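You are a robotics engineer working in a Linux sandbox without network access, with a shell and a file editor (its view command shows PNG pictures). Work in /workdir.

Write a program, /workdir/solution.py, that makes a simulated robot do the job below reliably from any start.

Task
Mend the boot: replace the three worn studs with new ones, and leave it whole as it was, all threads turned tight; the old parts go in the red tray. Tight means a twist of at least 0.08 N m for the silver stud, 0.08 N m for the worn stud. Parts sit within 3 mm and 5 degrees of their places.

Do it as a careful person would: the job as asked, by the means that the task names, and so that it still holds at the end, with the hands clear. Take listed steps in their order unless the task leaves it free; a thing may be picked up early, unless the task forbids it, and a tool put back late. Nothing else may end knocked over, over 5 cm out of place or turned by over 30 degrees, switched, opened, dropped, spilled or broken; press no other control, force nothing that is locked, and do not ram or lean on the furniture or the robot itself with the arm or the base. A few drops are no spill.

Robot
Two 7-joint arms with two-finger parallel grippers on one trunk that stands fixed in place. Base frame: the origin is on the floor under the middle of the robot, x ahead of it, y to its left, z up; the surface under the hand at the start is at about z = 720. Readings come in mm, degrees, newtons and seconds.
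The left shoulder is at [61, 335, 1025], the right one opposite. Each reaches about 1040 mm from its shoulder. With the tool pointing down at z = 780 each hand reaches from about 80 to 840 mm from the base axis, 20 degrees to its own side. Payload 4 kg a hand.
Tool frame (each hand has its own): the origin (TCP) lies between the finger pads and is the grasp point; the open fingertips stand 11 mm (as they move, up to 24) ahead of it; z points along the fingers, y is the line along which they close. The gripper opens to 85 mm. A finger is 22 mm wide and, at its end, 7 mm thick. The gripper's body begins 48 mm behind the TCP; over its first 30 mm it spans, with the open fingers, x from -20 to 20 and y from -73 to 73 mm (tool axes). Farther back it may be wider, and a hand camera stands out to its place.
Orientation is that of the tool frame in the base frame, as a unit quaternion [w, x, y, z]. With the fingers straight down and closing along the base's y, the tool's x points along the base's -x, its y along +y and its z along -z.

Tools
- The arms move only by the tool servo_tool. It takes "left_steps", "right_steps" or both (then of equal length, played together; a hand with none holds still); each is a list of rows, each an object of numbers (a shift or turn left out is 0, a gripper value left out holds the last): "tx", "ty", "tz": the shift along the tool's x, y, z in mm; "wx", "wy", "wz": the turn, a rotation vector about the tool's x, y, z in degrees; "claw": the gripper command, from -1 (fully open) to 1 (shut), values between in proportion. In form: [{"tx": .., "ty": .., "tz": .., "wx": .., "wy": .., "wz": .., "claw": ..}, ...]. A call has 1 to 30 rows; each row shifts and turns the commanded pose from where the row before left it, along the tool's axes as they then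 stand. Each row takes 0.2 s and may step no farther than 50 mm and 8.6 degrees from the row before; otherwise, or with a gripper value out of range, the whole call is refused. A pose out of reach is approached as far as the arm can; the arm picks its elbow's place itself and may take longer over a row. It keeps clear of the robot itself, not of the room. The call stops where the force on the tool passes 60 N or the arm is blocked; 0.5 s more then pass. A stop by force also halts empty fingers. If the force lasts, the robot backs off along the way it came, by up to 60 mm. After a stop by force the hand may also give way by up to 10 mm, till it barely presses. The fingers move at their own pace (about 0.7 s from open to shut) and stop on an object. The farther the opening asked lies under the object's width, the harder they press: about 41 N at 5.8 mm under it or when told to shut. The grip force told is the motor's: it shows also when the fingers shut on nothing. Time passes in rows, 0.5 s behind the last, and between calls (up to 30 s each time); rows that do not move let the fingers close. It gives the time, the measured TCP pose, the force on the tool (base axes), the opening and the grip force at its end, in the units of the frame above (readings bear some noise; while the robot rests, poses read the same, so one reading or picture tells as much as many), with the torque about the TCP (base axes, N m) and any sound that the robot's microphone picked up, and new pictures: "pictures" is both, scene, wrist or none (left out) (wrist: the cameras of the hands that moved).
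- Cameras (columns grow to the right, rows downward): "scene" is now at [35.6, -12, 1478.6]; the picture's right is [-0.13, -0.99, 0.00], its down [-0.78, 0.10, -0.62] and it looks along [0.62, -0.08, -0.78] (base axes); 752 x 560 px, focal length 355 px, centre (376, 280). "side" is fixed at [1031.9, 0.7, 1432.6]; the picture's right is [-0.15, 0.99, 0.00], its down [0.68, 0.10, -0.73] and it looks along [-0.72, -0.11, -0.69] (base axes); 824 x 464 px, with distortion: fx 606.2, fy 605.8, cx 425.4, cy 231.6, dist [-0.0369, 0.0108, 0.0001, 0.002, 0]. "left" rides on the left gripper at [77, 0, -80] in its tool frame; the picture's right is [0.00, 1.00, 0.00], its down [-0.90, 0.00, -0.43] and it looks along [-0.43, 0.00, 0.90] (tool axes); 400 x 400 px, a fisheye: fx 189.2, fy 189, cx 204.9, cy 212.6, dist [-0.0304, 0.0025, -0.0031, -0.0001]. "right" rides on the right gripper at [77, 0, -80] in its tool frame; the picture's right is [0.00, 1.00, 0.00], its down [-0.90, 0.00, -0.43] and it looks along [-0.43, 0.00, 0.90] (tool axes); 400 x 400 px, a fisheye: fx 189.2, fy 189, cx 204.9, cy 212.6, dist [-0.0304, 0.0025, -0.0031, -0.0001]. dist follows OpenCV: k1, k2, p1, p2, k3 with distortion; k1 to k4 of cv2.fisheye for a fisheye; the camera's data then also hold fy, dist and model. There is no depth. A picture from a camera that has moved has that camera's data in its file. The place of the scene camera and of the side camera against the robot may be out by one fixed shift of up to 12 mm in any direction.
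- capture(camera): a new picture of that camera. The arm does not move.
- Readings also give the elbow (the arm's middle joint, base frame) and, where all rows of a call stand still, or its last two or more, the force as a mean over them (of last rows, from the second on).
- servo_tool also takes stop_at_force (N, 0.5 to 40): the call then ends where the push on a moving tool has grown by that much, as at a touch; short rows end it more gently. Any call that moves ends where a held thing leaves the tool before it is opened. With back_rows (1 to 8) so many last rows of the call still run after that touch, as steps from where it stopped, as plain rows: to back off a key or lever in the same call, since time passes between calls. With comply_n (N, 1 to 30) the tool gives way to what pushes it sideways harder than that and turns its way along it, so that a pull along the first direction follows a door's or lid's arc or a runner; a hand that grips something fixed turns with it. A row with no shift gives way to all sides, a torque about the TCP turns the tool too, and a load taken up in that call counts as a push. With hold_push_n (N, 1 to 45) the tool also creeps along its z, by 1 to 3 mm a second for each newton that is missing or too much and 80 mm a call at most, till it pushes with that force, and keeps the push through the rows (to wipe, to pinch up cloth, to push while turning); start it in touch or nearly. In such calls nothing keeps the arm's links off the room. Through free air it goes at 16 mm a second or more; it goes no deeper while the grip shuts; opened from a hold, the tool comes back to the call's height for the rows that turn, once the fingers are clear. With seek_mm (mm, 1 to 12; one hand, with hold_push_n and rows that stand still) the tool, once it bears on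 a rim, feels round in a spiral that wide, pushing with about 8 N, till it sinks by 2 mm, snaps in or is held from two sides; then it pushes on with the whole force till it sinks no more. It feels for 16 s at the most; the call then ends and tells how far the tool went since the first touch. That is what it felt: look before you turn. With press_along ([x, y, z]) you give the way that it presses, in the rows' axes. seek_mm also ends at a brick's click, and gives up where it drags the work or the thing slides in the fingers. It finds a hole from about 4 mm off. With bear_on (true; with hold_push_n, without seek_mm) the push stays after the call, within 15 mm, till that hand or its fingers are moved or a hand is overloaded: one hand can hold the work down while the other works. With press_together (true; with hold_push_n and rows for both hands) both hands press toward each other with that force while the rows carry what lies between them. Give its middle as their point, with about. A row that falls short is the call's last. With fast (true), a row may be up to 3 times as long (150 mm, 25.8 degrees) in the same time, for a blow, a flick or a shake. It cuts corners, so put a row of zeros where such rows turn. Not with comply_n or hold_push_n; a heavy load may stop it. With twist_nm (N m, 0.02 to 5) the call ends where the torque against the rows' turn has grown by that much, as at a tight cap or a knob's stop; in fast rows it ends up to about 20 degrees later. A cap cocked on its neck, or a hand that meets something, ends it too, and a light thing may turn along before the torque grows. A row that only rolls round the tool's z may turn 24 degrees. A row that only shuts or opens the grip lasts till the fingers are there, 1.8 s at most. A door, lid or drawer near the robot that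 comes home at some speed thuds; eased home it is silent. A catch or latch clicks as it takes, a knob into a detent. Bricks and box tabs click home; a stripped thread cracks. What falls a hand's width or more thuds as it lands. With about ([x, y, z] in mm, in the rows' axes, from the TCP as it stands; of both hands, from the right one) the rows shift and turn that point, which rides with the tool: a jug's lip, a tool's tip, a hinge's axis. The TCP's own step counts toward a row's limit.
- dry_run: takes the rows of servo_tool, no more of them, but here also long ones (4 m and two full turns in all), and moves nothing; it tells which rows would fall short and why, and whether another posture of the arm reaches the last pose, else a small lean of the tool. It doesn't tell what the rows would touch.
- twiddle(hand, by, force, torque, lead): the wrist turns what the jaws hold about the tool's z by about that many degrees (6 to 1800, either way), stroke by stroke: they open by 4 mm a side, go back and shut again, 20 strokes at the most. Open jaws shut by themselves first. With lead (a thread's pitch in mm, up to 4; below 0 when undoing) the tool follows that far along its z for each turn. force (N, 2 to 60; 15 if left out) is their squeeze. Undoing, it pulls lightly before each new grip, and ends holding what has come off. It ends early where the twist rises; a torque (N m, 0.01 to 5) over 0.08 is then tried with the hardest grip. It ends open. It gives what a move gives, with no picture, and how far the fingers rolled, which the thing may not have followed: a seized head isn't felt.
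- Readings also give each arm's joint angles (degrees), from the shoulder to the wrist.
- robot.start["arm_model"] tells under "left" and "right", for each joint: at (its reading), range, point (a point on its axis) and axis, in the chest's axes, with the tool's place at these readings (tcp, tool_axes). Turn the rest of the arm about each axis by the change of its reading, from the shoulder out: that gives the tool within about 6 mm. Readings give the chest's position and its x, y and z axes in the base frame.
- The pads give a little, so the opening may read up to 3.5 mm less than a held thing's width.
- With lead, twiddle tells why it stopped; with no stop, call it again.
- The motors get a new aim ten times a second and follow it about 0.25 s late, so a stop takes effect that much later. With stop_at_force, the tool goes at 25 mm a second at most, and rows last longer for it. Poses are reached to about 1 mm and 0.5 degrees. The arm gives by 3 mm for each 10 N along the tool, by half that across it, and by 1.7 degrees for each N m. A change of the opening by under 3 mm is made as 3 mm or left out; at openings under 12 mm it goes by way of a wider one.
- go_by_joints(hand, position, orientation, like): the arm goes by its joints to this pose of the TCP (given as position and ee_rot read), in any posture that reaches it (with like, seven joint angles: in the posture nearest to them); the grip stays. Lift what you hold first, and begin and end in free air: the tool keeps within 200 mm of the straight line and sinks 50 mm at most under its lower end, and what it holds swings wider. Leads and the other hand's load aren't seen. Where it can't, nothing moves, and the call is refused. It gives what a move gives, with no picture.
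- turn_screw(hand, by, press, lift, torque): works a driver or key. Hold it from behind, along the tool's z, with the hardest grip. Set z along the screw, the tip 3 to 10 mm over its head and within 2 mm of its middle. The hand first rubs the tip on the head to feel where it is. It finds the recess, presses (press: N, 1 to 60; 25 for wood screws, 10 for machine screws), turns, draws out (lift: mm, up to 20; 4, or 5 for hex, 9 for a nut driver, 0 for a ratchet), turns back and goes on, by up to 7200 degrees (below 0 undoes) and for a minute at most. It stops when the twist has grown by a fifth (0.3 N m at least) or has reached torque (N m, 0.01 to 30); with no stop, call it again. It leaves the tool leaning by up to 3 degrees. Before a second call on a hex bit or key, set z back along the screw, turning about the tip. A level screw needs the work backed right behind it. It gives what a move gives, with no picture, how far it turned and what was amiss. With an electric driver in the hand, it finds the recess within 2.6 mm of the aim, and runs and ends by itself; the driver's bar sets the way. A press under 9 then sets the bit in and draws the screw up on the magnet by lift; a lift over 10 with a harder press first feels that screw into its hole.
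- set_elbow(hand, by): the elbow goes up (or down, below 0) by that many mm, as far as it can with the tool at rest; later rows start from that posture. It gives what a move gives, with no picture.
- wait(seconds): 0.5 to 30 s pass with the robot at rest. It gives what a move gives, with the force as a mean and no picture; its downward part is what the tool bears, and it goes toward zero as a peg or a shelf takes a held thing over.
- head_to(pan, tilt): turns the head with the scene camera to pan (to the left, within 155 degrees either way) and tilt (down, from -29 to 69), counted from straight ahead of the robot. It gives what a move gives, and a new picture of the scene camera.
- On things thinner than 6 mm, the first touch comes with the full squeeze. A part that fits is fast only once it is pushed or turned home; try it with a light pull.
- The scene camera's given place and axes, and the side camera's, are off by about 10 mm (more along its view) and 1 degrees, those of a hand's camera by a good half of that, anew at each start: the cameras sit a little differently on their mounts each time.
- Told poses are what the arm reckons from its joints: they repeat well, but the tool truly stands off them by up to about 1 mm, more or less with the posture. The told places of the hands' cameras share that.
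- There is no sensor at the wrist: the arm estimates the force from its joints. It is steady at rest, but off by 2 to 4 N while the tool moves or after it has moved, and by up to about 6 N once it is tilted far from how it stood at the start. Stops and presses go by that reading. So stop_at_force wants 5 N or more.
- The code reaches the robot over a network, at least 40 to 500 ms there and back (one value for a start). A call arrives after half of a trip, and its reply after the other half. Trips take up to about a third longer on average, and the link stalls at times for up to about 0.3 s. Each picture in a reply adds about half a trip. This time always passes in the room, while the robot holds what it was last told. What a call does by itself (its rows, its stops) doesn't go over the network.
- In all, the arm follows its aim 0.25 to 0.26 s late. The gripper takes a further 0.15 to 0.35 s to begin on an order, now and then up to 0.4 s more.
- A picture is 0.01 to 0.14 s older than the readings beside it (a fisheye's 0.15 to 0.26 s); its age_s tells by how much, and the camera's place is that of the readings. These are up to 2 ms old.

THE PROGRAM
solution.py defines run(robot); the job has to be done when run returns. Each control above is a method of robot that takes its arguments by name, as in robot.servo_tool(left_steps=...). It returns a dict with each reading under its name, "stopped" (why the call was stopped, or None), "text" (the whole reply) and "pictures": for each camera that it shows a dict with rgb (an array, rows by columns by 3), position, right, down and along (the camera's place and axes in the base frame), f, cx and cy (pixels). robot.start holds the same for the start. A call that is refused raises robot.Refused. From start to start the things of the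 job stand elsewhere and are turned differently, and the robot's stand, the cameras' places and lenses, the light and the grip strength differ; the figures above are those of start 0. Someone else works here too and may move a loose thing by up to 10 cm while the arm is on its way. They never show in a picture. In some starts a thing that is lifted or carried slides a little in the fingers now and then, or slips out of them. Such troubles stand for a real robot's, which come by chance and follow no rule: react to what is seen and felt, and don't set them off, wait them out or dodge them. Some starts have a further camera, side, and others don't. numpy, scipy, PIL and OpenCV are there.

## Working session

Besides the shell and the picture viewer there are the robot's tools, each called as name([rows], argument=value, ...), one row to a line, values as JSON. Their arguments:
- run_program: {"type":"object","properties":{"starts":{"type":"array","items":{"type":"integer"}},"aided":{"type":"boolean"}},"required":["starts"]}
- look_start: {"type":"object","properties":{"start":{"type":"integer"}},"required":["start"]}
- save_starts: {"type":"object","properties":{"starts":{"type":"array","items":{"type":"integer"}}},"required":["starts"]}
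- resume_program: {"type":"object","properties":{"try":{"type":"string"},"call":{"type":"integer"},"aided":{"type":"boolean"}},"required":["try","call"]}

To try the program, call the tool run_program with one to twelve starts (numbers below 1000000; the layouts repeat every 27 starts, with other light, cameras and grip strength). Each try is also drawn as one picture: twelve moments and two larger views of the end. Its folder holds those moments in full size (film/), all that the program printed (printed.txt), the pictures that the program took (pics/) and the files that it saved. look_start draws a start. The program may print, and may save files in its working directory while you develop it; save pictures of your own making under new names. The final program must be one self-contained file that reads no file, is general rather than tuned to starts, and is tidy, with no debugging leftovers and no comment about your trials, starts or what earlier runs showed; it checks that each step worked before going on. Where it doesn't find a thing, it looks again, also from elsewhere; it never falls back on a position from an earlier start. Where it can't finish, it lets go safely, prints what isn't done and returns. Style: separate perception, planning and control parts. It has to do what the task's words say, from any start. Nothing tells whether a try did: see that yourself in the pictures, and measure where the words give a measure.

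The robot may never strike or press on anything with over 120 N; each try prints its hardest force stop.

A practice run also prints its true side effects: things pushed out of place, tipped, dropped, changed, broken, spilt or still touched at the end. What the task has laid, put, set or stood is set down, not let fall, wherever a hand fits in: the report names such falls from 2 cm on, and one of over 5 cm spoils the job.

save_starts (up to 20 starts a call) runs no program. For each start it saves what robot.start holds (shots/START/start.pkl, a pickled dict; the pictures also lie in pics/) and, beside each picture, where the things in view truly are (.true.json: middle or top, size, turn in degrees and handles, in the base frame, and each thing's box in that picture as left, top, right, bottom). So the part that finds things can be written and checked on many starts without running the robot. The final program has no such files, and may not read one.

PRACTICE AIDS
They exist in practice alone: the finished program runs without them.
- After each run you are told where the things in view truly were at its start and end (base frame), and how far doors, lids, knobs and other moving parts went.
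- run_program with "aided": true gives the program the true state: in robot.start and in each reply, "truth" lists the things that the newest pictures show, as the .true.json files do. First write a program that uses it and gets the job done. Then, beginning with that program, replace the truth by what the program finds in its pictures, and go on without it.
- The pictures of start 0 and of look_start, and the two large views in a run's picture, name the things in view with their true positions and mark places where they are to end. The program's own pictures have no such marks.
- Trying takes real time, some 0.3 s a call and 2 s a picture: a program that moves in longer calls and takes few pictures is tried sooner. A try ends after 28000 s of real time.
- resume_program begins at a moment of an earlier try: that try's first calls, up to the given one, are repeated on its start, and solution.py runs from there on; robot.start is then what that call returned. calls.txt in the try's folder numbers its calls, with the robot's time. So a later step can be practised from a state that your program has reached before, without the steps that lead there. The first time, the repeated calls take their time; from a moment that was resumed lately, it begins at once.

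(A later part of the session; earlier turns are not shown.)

```bash
cd /workdir && cat src/50_job.py; cat dev/hook_log.py dev/hook_trace.py
```

```text
# ======================================================================================================
# The job
# ======================================================================================================

SURE = 0.8          # the least score of a stud's fit to near pictures


class Job:
    def __init__(self, robot):
        self.robot = robot
        self.arms = [Arm(robot, 'right'), Arm(robot, 'left')]
        self.arm = self.bench = None
        self.sockets = {}           # index: 'worn', 'empty', 'started' or 'done'
        self.in_hand = None         # (kind, pose in tool axes) of the stud last gripped
        self.standing = None        # where a new stud stands in the block
        self.candidates = []        # loose new studs that the last survey showed
        self.rejected = []          # places that were no stud from near by
        self.strays = 0             # worn studs that are neither in the boot nor in the tray

    # ---- the arms

    def park(self, arm):
        if not arm.parked:
            arm.rise((self.bench.table if self.bench else TABLE_ABOUT) + 260)
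            place = at_height(arm.linkage.shoulder + (390, math.copysign(185, arm.linkage.shoulder[1]), 0), 1020)
            arm.swing_to(Pose(place, pointing(arm.linkage.outward(place))))
            arm.parked = True

    def strain(self, arm, places):
        return max(arm.linkage.stretch(Pose(place + FINGERTIP * UP, pointing(0))) for place in places)

    def best_arm(self, *places):
        """The arm in use if it reaches the places upright, else the one that comes nearest to that."""
        if self.arm and self.strain(self.arm, places) < REACH - 5:
            return self.arm
        return min(self.arms, key=lambda arm: self.strain(arm, places) - 15 * (arm is self.arm))

    def use(self, arm):
        """Makes this the working arm, with the other out of its way and its camera measured."""
        for other in self.arms:
            if other is not arm:
                self.park(other)
        self.arm = arm
        if arm.mount is None and self.bench.tray:
            self.measure_camera([self.look_from(self.overview())])

    def go(self, pose, gap=None, without=None):
        self.arm.travel(Room(self.bench, without), pose, gap)

    # ---- looking

    def look_from(self, pose, gap=None):
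        self.go(pose, gap)
        return self.arm.look()

    def look_round(self, target, rolls, **how):
        """Near pictures of a place from several sides, starting with the side the wrist is turned to."""
        arm = self.arm
        rolls = sorted(rolls, reverse=arm.joints[6] > 0)
        gap = None if arm.holding else 36
        poses = poses_round(arm.linkage, Room(self.bench, target), target, gap or arm.gap, rolls, **how)
        if not poses:
            raise Trouble('there is no way to look at a place from near by')
        return [self.look_from(pose, gap) for pose in poses]

    def overview(self):
        linkage, boot = self.arm.linkage, self.bench.boot
        return pose_to_view(linkage, at_height(boot.p - 60 * level(linkage.outward(boot.p)), self.bench.table + 360))

    def first_looks(self):
        """Pictures that may show the boot: from the head, turned this way and that, then from the hands."""
        yield View(self.robot.start['pictures']['scene'])
        for pan in (0, -35, 35):
            yield View(self.robot.head_to(pan=pan, tilt=50)['pictures']['scene'])
        for arm in self.arms:
            for x, y in ((550, 450), (550, 150)):
                arm.move(arm.linkage.glide(arm.aim, pose_to_view(arm.linkage, np.array([x, y * -arm.mirror[0], 1150.0]))))
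                yield arm.look()
            self.park(arm)

    def place_bench(self, boot, block=None):
        block = block or boot * Pose.flat(*BLOCK[:2], BLOCK_TOP - SOLE_TOP, 0)
        tray, loose = (self.bench.tray, self.bench.loose) if self.bench else (None, [])
        self.bench = Bench(boot.p[2] - SOLE_TOP, boot, block, tray, loose)

    def find_bench(self):
        for arm in self.arms:
            self.park(arm)
        for view in self.first_looks():
            score, boot = search_boot(view, TABLE_ABOUT + SOLE_TOP)
            if score > 0.5:
                self.place_bench(boot)
                self.use(self.best_arm(self.bench.block.p))
                view = self.look_from(self.overview())
                score, boot = search_boot(view, boot.p[2])
                if score > 0.55:
                    self.place_bench(boot)
                    return view
                self.park(self.arm)
        raise Trouble('the boot is not to be seen')

    def measure_camera(self, far_views, feel_height=False):
        """Finds the error of the working hand's camera from the block's holes, and the block with it."""
        arm, bench = self.arm, self.bench
        views = far_views + self.look_round(bench.block.p, (-120, -40, 40, 120), nearest=85)
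        bench.block, mount = fit_block(views, bench.block)
        if feel_height:
            for view in views:
                view.remount(mount)
            rise = self.block_height(views) - bench.block.p[2]
            self.place_bench(bench.boot.shifted(rise * UP), bench.block.shifted(rise * UP))
            self.bench.block, mount = fit_block(views, self.bench.block)
        arm.mount = mount
        for view in views:
            view.remount(mount)
        return views

    def block_height(self, views):
        """Touches a bare part of the block's top with the fingertips."""
        arm, bench = self.arm, self.bench
        things = [place for strength, place in spot_studs(views, bench, 'new') if strength > 0.15]
        spot = max(bench.block([(0, 0), (-30, 0), (30, 0)]), key=lambda at: min([40] + [apart(at, thing) for thing in things]))
        options = [(abs(turn - arm.joints[6]) / 400, Pose(spot + FINGERTIP * UP, pointing(arm.linkage.outward(spot) + turn)), 14)
                   for turn in range(-120, 121, 30)]
        options = [(cost, arm.linkage.within_reach(pose, spot), gap) for cost, pose, gap in options]
        pose = cheapest(arm.linkage, Room(bench), options, spot[2], 30)[1]
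        self.go(pose.shifted(30 * UP), 14)
        touch_down(arm, pose, early=14, late=20)
        height = lowest_tip(arm.pose, arm.gap) - 0.2
        arm.rise(arm.pose.p[2] + 35)
        return height

    def survey(self, over=None):
        """Looks over the whole board and notes where the boot, the block, the tray and the new studs are."""
        arm = self.arm
        views = [over or self.look_from(self.overview(), None if arm.holding else FULLY_OPEN)]
        views += [self.look_from(pose) for pose in survey_poses(arm.linkage, self.bench)]
        if arm.mount is None:
            views = self.measure_camera(views, feel_height=True)
        score, boot = search_boot(views[0], self.bench.boot.p[2])
        if score < 0.55:
            raise Trouble('the boot is not to be seen')
        self.place_bench(boot)
        bench = self.bench
        bench.block = fit_block(views, bench.block, arm.mount)[0]
        bench.tray = find_tray(views, bench) or bench.tray
        self.candidates = [stud for stud in find_studs(views, bench, 'new') if not self.is_rejected(stud)]
        bench.loose = [stud for stud in self.candidates[:WORN_STUDS + 1] if stud.score > SURE]
        return views

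    def is_rejected(self, stud):
        return sum(apart(stud.middle, place) < 12 for place in self.rejected) >= 2

    def examine(self, kind, place, rolls=(-100, 0, 100)):
        """The stud at a place, seen from near by; None if there is none."""
        bench = self.bench
        views = self.look_round(place, rolls)
        if inside(bench.block(box(0, 0, *BLOCK[2:])), place) > 0:
            bench.block = fit_block(views, bench.block, self.arm.mount)[0]
        stud = StudFit(views, kind, place, bench).search(9)
        hole = min(bench.block(HOLES), key=lambda hole: apart(hole, stud.middle))
        if apart(hole, stud.middle) < 9:
            sunk = StudFit(views, kind, hole + 6 * UP, bench, sunk=True).search(1.5)
            if apart(hole, sunk.middle) < 2.5 and sunk.score > stud.score - 0.1:
                stud = Stud.at(kind, Pose(hole, sunk.pose.R), sunk.score)
        bench.loose = [other for other in bench.loose if apart(other.middle, place) > 15]
        if stud.score < SURE:
            self.rejected.append(place)
            return None
        bench.loose.append(stud)
        return stud

    def still_there(self, stud):
        """The stud as the hand sees it from where it hovers."""
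        now = StudFit([self.arm.look()], stud.kind, stud.middle, self.bench).follow(stud)
        if now.score < 0.55 * stud.score or apart(now.middle, stud.middle) > 3.5:
            raise Trouble('the stud is no longer where it was')
        return now

    # ---- loose studs

    def gripped(self, stud):
        """Notes how a stud sits in the fingers that have just shut on it."""
        held = self.arm.pose.inverse() * stud.pose
        self.in_hand = stud.kind, held.shifted((0, -held(SHAPES[stud.kind].middle)[1], 0))
        self.bench.loose = [other for other in self.bench.loose if apart(other.middle, stud.middle) > 12]

    def pick(self, stud):
        arm, ground = self.arm, self.bench.height_at(stud.middle)
        pose, opening = plan_pick(arm.linkage, Room(self.bench, stud.middle), stud, ground)
        self.go(arm.linkage.column(pose, pose.p[2] + 30)[-1], opening, stud.middle)
        self.still_there(stud)
        descend(arm, pose)
        take(arm)
        self.gripped(stud)

    def lay_on_block(self):
        """Lays the held stud on the block; returns its place there."""
        arm, (kind, held) = self.arm, self.in_hand
        raiser = min(self.arms, key=lambda arm: self.strain(arm, [self.bench.block.p]))
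        pose = plan_laying(arm.linkage, raiser.linkage, Room(self.bench), self.bench, held, kind)
        self.go(pose.shifted(25 * UP))
        touch_down(arm, pose, early=9)
        check_held(arm)
        place = (arm.pose * held)(SHAPES[kind].middle)
        let_go(arm, RAISE_OPENING)
        return place

    def raise_stud(self, stud):
        """Takes a stud that lies flat on the block and stands it in a hole; returns its place there."""
        arm, bench, ground = self.arm, self.bench, self.bench.block.p[2]
        self.go(raising_grasp(stud.pose, ground).shifted(25 * UP), RAISE_OPENING, stud.middle)
        stud = self.still_there(stud)
        pose = raising_grasp(stud.pose, ground)
        arm.settle(pose.shifted(22 * UP))
        rise = touch_down(arm, pose, early=4) + 0.8
        if abs(rise) > 3:
            raise Trouble('the fingers met something on the way down')
        arm.move([pose.shifted(rise * UP), None])
        arm.settle(pose.shifted(rise * UP))
        take(arm)
        lying = resting(stud.kind, stud.middle, azimuth(-arm.pose.z), 90, ground + rise)
        self.gripped(Stud.at(stud.kind, lying))
        arm.rise(arm.pose.p[2] + 30)
        pose, hole = plan_standing(arm.linkage, Room(bench), bench, self.in_hand[1], azimuth(arm.pose.z))
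        self.go(pose.shifted(20 * UP))
        stand_in_hole(arm, pose)
        return hole + 6 * UP

    def stand_new_stud(self):
        """Sees to it that a new stud stands in the block."""
        place = self.standing
        for _ in range(8):
            if place is None:
                if not self.candidates:
                    raise Trouble('no new stud is to be seen')
                place = self.candidates.pop(0).middle
            self.use(self.best_arm(place, self.bench.block.p))
            on_block = self.bench.height_at(place) == self.bench.block.p[2]
            stud = self.examine('new', place, (-55, 55) if on_block else (-100, 0, 100))
            self.standing = None
            if stud is None:
                raise Trouble('the new stud is not where it was seen')
            ground = self.bench.block.p[2]
            if stud.tilt < 10 and apart(self.bench.block(HOLES), stud.middle).min() < 0.5:
                self.standing = stud.middle
                return stud
            room = Room(self.bench, stud.middle)
            raisers = [arm for arm in sorted(self.arms, key=lambda arm: self.strain(arm, [place]))
                       if on_block and abs(stud.tilt - 90) < 10 and raising_cost(arm.linkage, room, stud.pose, ground) < 4]
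            if raisers:
                self.use(raisers[0])
                place = self.raise_stud(stud)
            else:
                self.pick(stud)
                place = self.lay_on_block()
        raise Trouble('the new stud will not stand in the block')

    def put_in_tray(self):
        arm, bench = self.arm, self.bench
        if bench.tray is None:
            raise Trouble('the red tray is not to be seen')
        view, = self.look_round(bench.tray.p + TRAY_RIM * UP, (0,), nearest=85, aheads=(85, 110))
        tray = find_tray([view], bench)
        taken = tray and tray_contents(view, tray)
        if taken is None:
            raise Trouble('the tray is no longer where it was')
        bench.tray = tray
        bench.loose = [stud for stud in bench.loose if not bench.in_tray(stud.middle)] + [Stud('worn', at) for at in taken]
        pose = plan_drop(arm.linkage, Room(bench), tray, self.in_hand[1], taken)
        self.go(arm.linkage.column(pose, pose.p[2] + 40)[-1])
        if tray_contents(arm.look(), tray) is None:
            raise Trouble('the tray is no longer where it was')
        arm.move([pose.shifted(30 * UP), None])
        touch_down(arm, pose, early=9)
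        if tray_contents(arm.look(), tray) is None:
            raise Trouble('the tray is no longer where it was')
        let_go(arm, 26)
        self.strays -= 1

    # ---- the sockets

    def socket(self, index):
        return self.bench.boot(SOCKETS[index])

    def turning_at(self, index):
        foot = self.socket(index)
        return plan_turning(self.arm.linkage, Room(self.bench, foot), foot)

    def note_socket(self, index, place):
        self.bench.boot = self.bench.boot.shifted(at_height(place - self.socket(index), 0))
        return self.socket(index)

    def reach_stud(self, index, kind, way):
        """Brings the open fingers round the stud in a socket; returns how to turn it, its foot and the facing."""
        arm, turning = self.arm, self.turning_at(index)
        place = self.socket(index) + 5 * UP
        stud = StudFit(self.look_round(place, (-60, 60), nearest=55), kind, place, self.bench, sunk=True).search()
        if stud.score < SURE:
            raise Trouble(f'the {kind} stud is not in its socket')
        foot = self.note_socket(index, stud.pose.p)
        facing = turning.first(stud.heading + 90, way)
        pose = turning.grip(foot, facing)
        self.go(arm.linkage.column(pose, pose.p[2] + 30)[-1], turning.OPENING, foot)
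        descend(arm, pose)
        return turning, foot, facing

    def remove_worn(self, index):
        arm = self.arm
        turning, foot, facing = self.reach_stud(index, 'worn', 1)
        unscrew(arm, turning, foot, facing)
        self.sockets[index] = 'empty'
        self.strays += 1
        self.in_hand = 'worn', turning.grip(foot, 0).inverse() * Pose.flat(*foot + (PIN_LENGTH - 0.5) * UP, 90)
        self.put_in_tray()

    def fit_new(self, index, stud):
        arm, turning, grip_height = self.arm, self.turning_at(index), 1.5
        hole = stud.pose.p
        options = [(abs(wrap(facing - turning.high)) / 400, turning.grip(hole, facing, grip_height), 30)
                   for facing in stud.heading + np.arange(30, 360, 60)]
        best = cheapest(arm.linkage, Room(self.bench, hole), options, hole[2], 15)
        if best is None:
            raise Trouble('there is no room to grip the stud in the block')
        pose = best[1]
        self.go(pose.shifted(30 * UP), 30, hole)
        descend(arm, pose)
        take(arm, most=FLATS + 1)
        self.gripped(stud)
        self.standing = None
        foot = self.socket(index)
        self.go(arm.linkage.column(turning.grip(foot, turning.high), foot[2] + 65)[-1])
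        self.go(turning.grip(foot, turning.high, grip_height + PIN_LENGTH + 12), without=foot)
        facing = start_thread(arm, turning, foot, grip_height)
        self.sockets[index] = 'started'
        self.finish(index, turning, foot, facing)

    def finish(self, index, turning, foot, facing):
        tighten(self.arm, turning, foot, facing)
        self.arm.rise(self.arm.pose.p[2] + 35)
        self.sockets[index] = 'done'

    def locate_socket(self, index):
        place = empty_socket(self.look_round(self.socket(index), (-60, 60), nearest=55), self.socket(index))
        if place is None:
            raise Trouble('the socket is not empty')
        self.note_socket(index, place)

    def change_stud(self, index):
        if self.sockets[index] == 'worn':
            if self.standing is None:
                self.stand_new_stud()
            self.use(self.best_arm(self.socket(index) + 10 * UP, self.bench.block.p, self.bench.tray.p))
            self.remove_worn(index)
        if self.sockets[index] == 'empty':
            if self.standing is None:
                self.stand_new_stud()
            self.use(self.best_arm(self.socket(index) + 10 * UP, self.bench.block.p))
            self.locate_socket(index)
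            self.fit_new(index, self.stand_new_stud())

    def work(self):
        views = self.survey(self.find_bench())
        brown = brownness(views[:7], self.bench.boot)
        worn = np.argsort(brown)[-WORN_STUDS:]
        self.sockets = {int(index): 'worn' for index in sorted(worn, key=lambda index: self.strain(self.arm, [self.socket(index)]))}
        for index in self.sockets:
            self.change_stud(index)
        for arm in self.arms:
            self.park(arm)


def run(robot):
    Job(robot).work()
# ---- dev only: logging wrapper
import pickle, traceback, time
import builtins
_out = []
def note(*a): _out.append(' '.join(str(v) for v in a))
class Spy:
    def __init__(s, robot):
        s._r = robot; s.start = robot.start; s.Refused = robot.Refused; s.log = []; s.tag = ''; s.last = dict(robot.start); s.verbose = True
    def __getattr__(s, name):
        f = getattr(s._r, name)
        def call(**k):
            o = f(**k)
            s.last.update({a: b for a, b in o.items() if a not in ('pictures', 'truth', 'text')})
            for cam, pic in (o.get('pictures') or {}).items():
                s.log.append(dict(tag=s.tag, cam=cam, pic=pic, truth=o.get('truth'), state={a: b for a, b in s.last.items() if a.startswith(('left', 'right', 'time'))}))
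            if s.verbose and name != 'capture':
                h = k.get('hand') or ('left' if 'left_steps' in k else 'right')
                note('  .', name[:5], h[0], len(k.get(h + '_steps', [])), {a: b for a, b in k.items() if 'steps' not in a and a != 'hand'} or '', 't', o.get('time_s'), o.get(h + '_position'), 'F', o.get(h + '_ft_force'), 'Mz', (o.get(h + '_moment') or [0] * 3)[2], 'g', o.get(h + '_finger_gap'), 'J', [round(v) for v in o.get(h + '_joint angles', [])], (o['stopped'] or '')[:110], o.get('sound') or '')
            return o
        return call
    def save(s): pickle.dump(s.log, open('log.pkl', 'wb')); open('trace.txt', 'w').write('\n'.join(_out) + '\n')
def _traced(owner, name, show=None):
    f = getattr(owner, name) if owner else globals()[name]
    def g(*a, **k):
        if owner is Job and name not in ('go', 'look_from', 'look_round'): note('>>', name, *[x for x in a[1:] if isinstance(x, (int, str))]); SPY.tag = name
        elif owner is None and not show: note(' >', name)
        try: r = f(*a, **k)
        except Trouble as t: note('!!', name, t); raise
        if show: note('  =', name, show(r, *a))
        return r
    if owner: setattr(owner, name, g)
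    else: globals()[name] = g
def _st(s, *a): return s and f'{s.kind} {s.middle.round(1)} h{wrap(s.heading):.0f} t{s.tilt:.0f} s{s.score:.2f}'
def _po(p): return f'{p.p.round(1)} f{swing_and_facing(p.R)[1]:.0f} lean{angle_between(p.z, -UP):.0f}'
for n in [n for n in vars(Job) if callable(getattr(Job, n)) and n not in ('__init__', 'go', 'look_from', 'look_round', 'strain', 'best_arm', 'socket', 'is_rejected', 'overview', 'place_bench', 'note_socket', 'gripped', 'turning_at', 'use', 'park', 'first_looks')]: _traced(Job, n)
for n in ('stand_in_hole', 'unscrew', 'start_thread', 'descend'): _traced(None, n)
_traced(None, 'tighten', lambda r, *a: r); _traced(None, 'seated', lambda r, *a: r); _traced(None, 'touch_down', lambda r, *a: round(r, 1))
_traced(StudFit, 'follow', _st); _traced(None, 'plan_turning', lambda r, *a: r)
_f = Job.examine
def _ex(s, *a, **k):
    r = _f(s, *a, **k); note('  = examine', _st(r)); return r
Job.examine = _ex
_s = StudFit.search
def _se(s, *a, **k):
    r = _s(s, *a, **k)
    if a != (4.5,): note('  = search', 'sunk' * s.sunk, _st(r))
    return r
StudFit.search = _se
_traced(None, 'find_studs', lambda r, *a: [_st(s) for s in r]); _traced(None, 'plan_pick', lambda r, *a: (_po(r[0]), r[1])); _traced(None, 'plan_laying', lambda r, *a: _po(r))
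_traced(None, 'plan_drop', lambda r, *a: _po(r)); _traced(None, 'plan_standing', lambda r, *a: _po(r[0])); _traced(None, 'find_tray', lambda r, *a: r and (r.p.round(1), round(r.yaw)))
_traced(None, 'tray_contents', lambda r, *a: r and np.round(r).tolist()); _traced(None, 'empty_socket', lambda r, v, p: r is not None and (r.round(1), (r - p).round(1)))
_traced(None, 'fit_block', lambda r, *a: (r[0].p.round(1), round(r[0].yaw, 1), r[1].round(1))); _traced(None, 'search_boot', lambda r, *a: (round(r[0], 2), r[1] and r[1].p.round(1)))
_traced(None, 'brownness', lambda r, *a: r.round(2))
_run = run
def run(robot):
    global SPY
    SPY = Spy(robot)
    try: _run(SPY)
    except Exception: t = traceback.format_exc(); note(t); print(t[-500:])
    finally: SPY.save()
```

```bash
cd /workdir && cat src/20_view.py src/22_boot.py src/24_stud.py
```

```text
# ======================================================================================================
# Perception: pictures
# ======================================================================================================

class View:
    """A picture and the camera that took it.

    `mount` is the camera's error on its mount (a shift and a turn along its own axes); it is shared by
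    all pictures of one camera. `tool` and `gap` tell where the gripper was, for a hand's camera.
    """

    def __init__(self, picture, mount=None, tool=None, gap=FULLY_OPEN):
        self.rgb = picture['rgb'].astype(np.float32)
        self.told = Pose(picture['position'], np.array([picture[k] for k in ('right', 'down', 'along')]).T)
        self.focal = np.array([picture['f'], picture.get('fy', picture['f'])])
        self.centre = np.array([picture['cx'], picture['cy']])
        self.fisheye = picture['dist'] if picture.get('model') == 'fisheye' else None
        self.tool, self.gap = tool, gap
        self.remount(np.zeros(6) if mount is None else mount)

    def remount(self, mount):
        self.camera = self.told * Pose(mount[:3], spin(mount[3:]))
        self.derived = {}

    def project(self, points):
        seen = self.camera.local(points)
        across = length(seen[..., :2]) + 1e-9
        angle = np.arctan2(across, seen[..., 2])
        if self.fisheye is None:
            radius = np.tan(np.minimum(angle, 1.5))
        else:
            angle = np.minimum(angle, 1.5)
            radius = angle * np.polyval([*self.fisheye[::-1], 1], angle ** 2)
        return self.centre + self.focal * seen[..., :2] * (radius / across)[..., None]

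    def sample(self, image, points):
        """The values of an image of this view where it shows the points."""
        return lookup(image, self.project(points))

    def layer(self, make):
        """An image derived from this one by `make`, computed once."""
        if make not in self.derived:
            self.derived[make] = make(self)
        return self.derived[make]

    def shows(self, points):
        return self.sample(self.layer(open_part), points) > 0.99

    def pixel_size(self, point):
        return length(point - self.camera.p) / self.focal[0]


def lookup(image, pixels):
    flat = pixels.reshape(-1, 2).astype(np.float32)
    values = cv2.remap(image, np.resize(flat, (len(flat) // 512 + 1, 512, 2)), None, cv2.INTER_LINEAR)
    return values.reshape(-1, *image.shape[2:])[:len(flat)].reshape(pixels.shape[:-1] + image.shape[2:])


def open_part(view):
    """1 where the picture shows the room, 0 on its rim and on the gripper."""
    mask = np.zeros(view.rgb.shape[:2], np.uint8)
    mask[2:-2, 2:-2] = 1
    if view.fisheye is not None:
        rows, columns = np.indices(mask.shape)
        mask[np.hypot(columns - view.centre[0], rows - view.centre[1]) > view.focal[0] * 1.0] = 0
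    if view.tool is not None:
        for part in gripper_parts(view.gap):
            outline = cv2.convexHull(view.project(view.tool(part)).round().astype(np.int32))
            cv2.fillConvexPoly(mask, outline, 0)
            cv2.polylines(mask, [outline], True, 0, 3)
    return mask.astype(np.float32)


def gripper_parts(gap):
    """The corners of the convex pieces of the gripper, in tool axes: four below and four above."""
    half = gap / 2
    tip = FINGERTIP - 13 * max(0.0, (gap - 36) / (FULLY_OPEN - 36)) ** 2
    finger = [(tip, PAD_HALF, half, half + 7.5), (tip - 7, 12, half, half + 14), (tip - 38, 13, half, half + 15),
              (tip - 51, 20, min(half, 20), min(half + 32, 70)), (-66, 20, 10, max(65, min(half + 32, 73)))]
    body = [(-48, 20, 0, 40), (-66, 30, 0, 45), (-90, 36, 0, 42)]
    return [np.array([(x * half_x, side * y, z) for z, half_x, *ys in pair for y in ys for x in (-1, 1)])
            for sections in (finger, body) for pair in zip(sections, sections[1:]) for side in (-1, 1)]


def blur(image, sigma):
    return cv2.GaussianBlur(image, (0, 0), sigma)


def drawn(shape, pixels, value=1.0, onto=None):
    """A polygon filled into an image; its corners are given in pixels."""
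    onto = np.zeros(shape, np.float32) if onto is None else onto
    return cv2.fillPoly(onto, [np.round(pixels * 16).astype(np.int32)], value, shift=4)
# ======================================================================================================
# Perception: the boot, the block and the tray
# ======================================================================================================

def sole_pattern(yaw, cell):
    """How bright the sole and its surroundings look from above, and the part of that image which counts."""
    size = 2 * math.ceil(165 / cell) + 1

    def pixels(outline):
        return Pose.flat(0, 0, 0, yaw)(outline)[:, :2] / cell + size // 2

    pattern = drawn((size, size), pixels(SOLE))
    reach = 2 * round(16 / cell) + 1
    counts = cv2.dilate(pattern, cv2.getStructuringElement(cv2.MORPH_ELLIPSE, (reach, reach)))
    drawn(None, pixels(box(*STRIPE)), 0.4, pattern)
    for socket in SOCKETS:
        drawn(None, pixels(socket + ring(9)), 0.4, pattern)
    return blur(pattern, 0.7), counts


def match_sole(view, z, xs, ys, yaws):
    """The best match of the sole in one picture: (score, pose)."""
    cell = xs[1] - xs[0]
    margin = math.ceil(165 / cell)
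    wide = [np.arange(-margin, len(values) + margin) * cell + values[0] for values in (xs, ys)]
    points = at_height(grid(*wide), z)
    shown = view.shows(points).astype(np.float32)
    blue = view.sample(view.rgb, points)[..., 2] * shown

    def summed(image, kernel):
        return cv2.matchTemplate(image, kernel, cv2.TM_CCORR)

    best = (0.0, None)
    for yaw in yaws:
        pattern, counts = sole_pattern(yaw, cell)
        pattern *= counts
        area = summed(shown, counts) + 1
        sum_blue, sum_pattern = summed(blue, counts), summed(shown, pattern)
        together = summed(blue, pattern) - sum_blue * sum_pattern / area
        spread_blue = summed(blue ** 2, counts) - sum_blue ** 2 / area
        spread_pattern = summed(shown, pattern ** 2) - sum_pattern ** 2 / area
        score = together / np.sqrt((np.abs(spread_blue) + 100 * area) * (np.abs(spread_pattern) + 1))
        score *= np.sqrt(area / counts.sum())
        row, column = np.unravel_index(score.argmax(), score.shape)
        if score[row, column] > best[0]:
            best = (float(score[row, column]), Pose.flat(xs[column], ys[row], z, yaw))
    return best


def search_boot(view, z):
    """Searches one picture for the boot anywhere within reach: (score, pose of its sole)."""
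    score, pose = match_sole(view, z, np.arange(300, 950, 6.0), np.arange(-750, 750, 6.0), range(0, 360, 8))
    for cell, turn in ((3.0, 2.0), (1.0, 0.5)):
        if pose is not None:
            steps = np.arange(-3, 4)
            score, pose = match_sole(view, z, pose.p[0] + cell * steps, pose.p[1] + cell * steps, pose.yaw + turn * steps)
    return score, pose


def dark_dots(view):
    """By what share each pixel is darker than its surroundings."""
    red = view.rgb[..., 0]
    around = cv2.medianBlur(red.astype(np.uint8), 19).astype(np.float32)
    return blur(np.clip(1 - (red + 5) / (around + 5), 0, 1) * (around > 30), 0.8) * view.layer(open_part)


def dot_at(view, place, radius):
    """The middle of the dark dot of this radius nearest to a place, in pixels; None if there is none."""
    size = radius / view.pixel_size(place)
    half = math.ceil(3 * size + 3)
    column, row = view.project(place).round().astype(int)
    window = np.s_[max(row - half, 0):row + half + 1, max(column - half, 0):column + half + 1]
    dots = view.layer(dark_dots)[window]
    if dots.shape != (2 * half + 1, 2 * half + 1):
        return None
    offsets = grid(*[np.arange(-half, half + 1)] * 2)
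    peak = np.unravel_index((dots * (length(offsets) < 2 * size + 1)).argmax(), dots.shape)
    labels, _ = ndimage.label(dots > 0.35 * dots[peak])
    blob = labels == labels[peak]
    if (dots[peak] < 0.25 or blob.sum() > 2.2 * math.pi * (size + 1) ** 2
            or not view.layer(open_part)[window][ndimage.binary_dilation(blob)].all()):
        return None
    weights = np.clip(dots / dots[peak] - 0.35, 0, 0.25) * blob
    return (column, row) + (offsets * weights[..., None]).sum((0, 1)) / weights.sum()


def ray_hit(view, pixel, near):
    """The place at the height of `near`, and close to it, that shows at a pixel."""
    fit = least_squares(lambda xy: view.project(at_height(xy, near[2])) - pixel, near[:2])
    return at_height(fit.x, near[2])


def empty_socket(views, place):
    """The middle of the empty socket near a place, or None if the pictures show none."""
    dots = [(view, dot_at(view, place, 3.0)) for view in views]
    hits = [ray_hit(view, pixel, place) for view, pixel in dots if pixel is not None]
    return np.mean(hits, axis=0) if hits and np.ptp(hits, axis=0).max() < 3 else None


def holes_in(view, block, search=24):
    """The block's holes in one picture: (places on the block, pixels)."""
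    shifts = at_height(grid(*[np.arange(-search, search + 1, 1.5)] * 2), 0).reshape(-1, 3)
    dots = cv2.dilate(view.layer(dark_dots), np.ones((3, 3)))
    scores = view.sample(dots, block(HOLES) + shifts[:, None]).sum(1) - 0.005 * length(shifts)
    found = [(hole, dot_at(view, block(hole) + shifts[scores.argmax()], 2.5)) for hole in HOLES]
    found = [pair for pair in found if pair[1] is not None]
    return tuple(map(np.array, zip(*found))) if len(found) >= 3 else None


def fit_block(views, guess, mount=None):
    """The block's pose from its holes and, unless it is given, the mount error of the camera that saw them."""
    sightings = [(view, holes_in(view, guess)) for view in views]
    sightings = [(view, *holes) for view, holes in sightings if holes]
    if len(sightings) < (3 if mount is None else 1):
        raise Trouble("the block's holes are not to be seen")

    def unpack(values):
        return Pose.flat(*values[:2], guess.p[2], values[2]), values[3:] if mount is None else mount

    def misses(values):
        block, error = unpack(values)
        pixels = []
        for view, holes, seen in sightings:
            view.remount(error)
            pixels.append((view.project(block(holes)) - seen).ravel())
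        return np.concatenate([*pixels, error * 0.3 / (6, 6, 6, 0.7, 0.7, 0.7)])

    fit = least_squares(misses, [*guess.p[:2], guess.yaw, *np.zeros(6 if mount is None else 0)], loss='cauchy', f_scale=0.7)
    if np.median(np.abs(misses(fit.x)[:-6])) > 1.2:
        raise Trouble("the dots seen do not fit the block's holes")
    return unpack(fit.x)
# ======================================================================================================
# Perception: studs
# ======================================================================================================

class Shape:
    """A stud's skin as patches (place, normal, area) and its edges as pieces (place, way, two normals)."""

    def __init__(self, kind):
        cone, wide, narrow = CONE[kind]
        self.top = HEX_HEIGHT + cone
        self.middle = np.array([0, 0, (self.top - PIN_LENGTH) / 2])
        patches, edges = [], []
        side = CORNERS / 2
        shares = (np.arange(6) + 0.5) / 6
        for angle in range(0, 360, 60):
            normal, along = level(angle), level(angle + 90)
            for share in shares:
                foot = FLATS / 2 * normal + (share - 0.5) * side * along
                patches += [(foot + z * HEX_HEIGHT * UP, normal, side * HEX_HEIGHT / 36) for z in shares]
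                edges += [(foot, along, normal, -UP), (foot + HEX_HEIGHT * UP, along, normal, UP),
                          (side * level(angle + 30) + share * HEX_HEIGHT * UP, UP, normal, level(angle + 60))]
        self.rounds = [(HEX_HEIGHT, self.top, wide, narrow), (0, -PIN_LENGTH, PIN_RADIUS, PIN_RADIUS)]
        for z0, z1, r0, r1 in self.rounds:
            count, end = round(3 * r0) + 2, np.sign(z1) * UP
            for out in at_height(ring(1, count), 0):
                normal = unit(out + (r0 - r1) / (z1 - z0) * UP)
                patches += [((r0 + s * (r1 - r0)) * out + (z0 + s * (z1 - z0)) * UP, normal,
                             math.pi * (r0 + r1) * abs(z1 - z0) / count / 6) for s in shares]
                for z, inner, outer in ((z0, r0, 8.9), (z1, 0, r1)):
                    steps = np.linspace(inner, outer, math.ceil((outer - inner) / 2) + 1)
                    patches += [((a + b) / 2 * out + z * UP, end, math.pi * (b * b - a * a) / count)
                                for a, b in zip(steps, steps[1:])]
                edges.append((r1 * out + z1 * UP, np.cross(UP, out), normal, end))
        self.places, self.normals, self.areas = map(np.array, zip(*patches))
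        self.edges = tuple(map(np.array, zip(*edges)))

    def outline(self, eye):
        """The pieces of edge, and of the round parts' sides, that an eye sees: (places, ways)."""
        places, ways, first, second = self.edges
        seen = np.maximum(((eye - places) * first).sum(1), ((eye - places) * second).sum(1)) > 0
        places, ways = [places[seen]], [ways[seen]]
        for (z0, z1, r0, r1), side in itertools.product(self.rounds, (-90, 90)):
            out = level(azimuth(eye) + side)
            start, end = r0 * out + z0 * UP, r1 * out + z1 * UP
            shares = np.arange(0.8, abs(z1 - z0), 1.5)[:, None] / abs(z1 - z0)
            places.append(start + shares * (end - start))
            ways.append(0 * shares + unit(end - start))
        places, ways = np.vstack(places), np.vstack(ways)
        seen = ~self.hidden(places, eye)
        return places[seen], ways[seen]

    @staticmethod
    def hidden(places, eye):
        """Which places lie behind the hexagon."""
        face = np.clip(places[:, 2], 0, HEX_HEIGHT)
        share = (face - places[:, 2]) / (eye[2] - places[:, 2] + 1e-9)
        return (share > 1e-6) & (length(places[:, :2] + share[:, None] * (eye - places)[:, :2]) < 9)


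SHAPES = {kind: Shape(kind) for kind in CONE}


@dataclass
class Stud:
    """A stud as it was seen; `pose` is None while only its place is known."""
    kind: str
    middle: np.ndarray
    pose: Pose = None
    score: float = 0.0

    @classmethod
    def at(cls, kind, pose, score=0.0):
        return cls(kind, pose(SHAPES[kind].middle), pose, score)

    @property
    def tilt(self):
        return angle_between(self.pose.z, UP)

    @property
    def heading(self):
        """The azimuth of its tip as it lies, or of a flat as it stands."""
        return azimuth(self.pose.R[:, 1]) - 90


def blueness(view):
    """Steel that mirrors the ceiling is bluer than wood, in any light."""
    return blur(np.log(view.rgb[..., 2] + 6) - np.log(view.rgb[..., 0] + 6), 0.6)


def darkness(view):
    return -blur(np.log(view.rgb.mean(2) + 6), 0.6)


def not_black(view):
    bright = blur(view.rgb.mean(2), 0.6)
    return np.clip((bright / np.percentile(bright[view.layer(open_part) > 0], 75) - 0.16) / 0.08, 0, 1)


def edge_field(view):
    """Edges as the cosine and sine of twice their normal's angle, scaled by their strength."""
    xx = xy = yy = 0
    for image, weight in ((view.layer(darkness), 1.0), (view.layer(blueness), 2.0)):
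        dx, dy = (cv2.Scharr(image, cv2.CV_32F, *order) * weight / 32 for order in ((1, 0), (0, 1)))
        xx, xy, yy = xx + dx * dx, xy + dx * dy, yy + dy * dy
    strength = np.sqrt(xx + yy) + 1e-6
    return np.dstack([xx - yy, 2 * xy]) * (view.layer(open_part) / strength / (strength + 0.08))[..., None]


class Evidence:
    """What one picture tells about a stud near a place.

    On wood a new stud shows by the faces that mirror the ceiling; a worn one, or any on the sole, is dark.
    """

    def __init__(self, view, kind, place, on_sole):
        self.view, self.shape, self.mirrors = view, SHAPES[kind], kind == 'new' and not on_sole
        image = view.layer(blueness if self.mirrors else darkness)

        def values(offsets):
            points = place + offsets.reshape(-1, 2) @ view.camera.R[:, :2].T
            return np.append(view.sample(image, points)[view.shows(points)], view.sample(image, place))

        ground = np.median(values(ring(22, 60)))
        contrast = max(np.percentile(values(grid(*[np.arange(-11, 12)] * 2)), 90 if self.mirrors else 70) - ground, 0.15)
        body = np.clip((image - ground) / contrast, 0, 1) * (view.layer(not_black) if self.mirrors else 1)
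        self.body = ((body - 0.45) * view.layer(open_part)).astype(np.float32)

    def score(self, pose, shifts=np.zeros((1, 3))):
        """How well a stud at this pose, moved by each of the shifts, explains the picture."""
        view, shape = self.view, self.shape
        eye = pose.local(view.camera.p)
        offsets = (view.project(pose.p + shifts) - view.project(pose.p))[:, None]
        toward = unit(eye - shape.places)
        facing = (toward * shape.normals).sum(1)
        weights = shape.areas * np.maximum(facing, 0) * ~shape.hidden(shape.places, eye)
        if self.mirrors:
            weights *= np.clip((2 * facing[:, None] * shape.normals - toward) @ pose.R[2] / 0.4 + 0.6, 0, 1)
        used = weights > 0.02
        body = lookup(self.body, view.project(pose(shape.places[used])) + offsets) @ weights[used]
        places, ways = shape.outline(eye)
        pixels = view.project(pose(places))
        steps = view.project(pose(places + 0.5 * ways)) - pixels
        doubled = 2 * np.arctan2(steps[:, 1], steps[:, 0])
        weights = -np.c_[np.cos(doubled), np.sin(doubled)] * length(steps)[:, None] * view.pixel_size(pose.p) * 3
        return (body + 1.5 * (lookup(view.layer(edge_field), pixels + offsets) * weights).sum((1, 2))) / 100


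def resting(kind, place, heading, tilt, ground, sunk=False):
    """The pose of a stud with its middle over a place, resting on the ground or sunk into a hole in it."""
    shape = SHAPES[kind]
    R = spin(heading * UP) @ spin([0, tilt, 0])
    lowest = 0 if sunk else (shape.edges[0] @ R[2]).min()
    return Pose(at_height(place[:2] - (R @ shape.middle)[:2], ground - lowest), R)


class StudFit:
    """Fits the pose of a stud near a place to pictures. With `sunk` it stands in a hole."""
    RESTING_TILTS = (91, 111, 35, 0, 180)

    def __init__(self, views, kind, place, bench, sunk=False):
        self.kind, self.place, self.sunk = kind, place, sunk
        self.ground = bench.height_at(place)
        self.evidence = [Evidence(view, kind, place, self.ground >= bench.boot.p[2]) for view in views]

    def search(self, reach=7.5):
        """The stud that best explains the pictures, of all the ways it may rest."""
        shifts = at_height(grid(*[np.arange(-reach, reach + 0.1, 1.5)] * 2), 0).reshape(-1, 3)
        guesses = []
        for tilt in (0,) if self.sunk else self.RESTING_TILTS:
            for heading in range(0, 60 if tilt % 180 == 0 else 360, 15):
                pose = resting(self.kind, self.place, heading, tilt, self.ground, self.sunk)
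                scores = sum(evidence.score(pose, shifts) for evidence in self.evidence)
                guesses.append((scores.max(), *(self.place + shifts[scores.argmax()])[:2], heading, tilt))
        return max((self.polish(*guess[1:]) for guess in sorted(guesses)[-3:]), key=lambda stud: stud.score)

    def follow(self, stud):
        """The stud as it lies now, given that it has kept its tilt and has hardly moved."""
        return self.polish(*stud.middle[:2], stud.heading, stud.tilt, keep_tilt=True)

    def polish(self, x, y, heading, tilt, keep_tilt=False):
        def pose_of(values):
            dx, dy, turn, tip, lift = np.r_[values, 0, 0][:5]
            return resting(self.kind, np.array([x + dx, y + dy]), heading + 6 * turn, tilt + 6 * tip,
                           self.ground + lift, self.sunk)

        def cost(values):
            pose = pose_of(values)
            return 0.02 * (values[3:] ** 2).sum() - np.mean([evidence.score(pose)[0] for evidence in self.evidence])

        count = 3 if keep_tilt or tilt % 180 == 0 else 5
        simplex = np.vstack([np.zeros(count), np.eye(count)]) - 0.15
        best = minimize(cost, simplex[0], method='Nelder-Mead', options=dict(initial_simplex=simplex, xatol=0.08, fatol=0.002))
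        return Stud.at(self.kind, pose_of(best.x), -best.fun)
```

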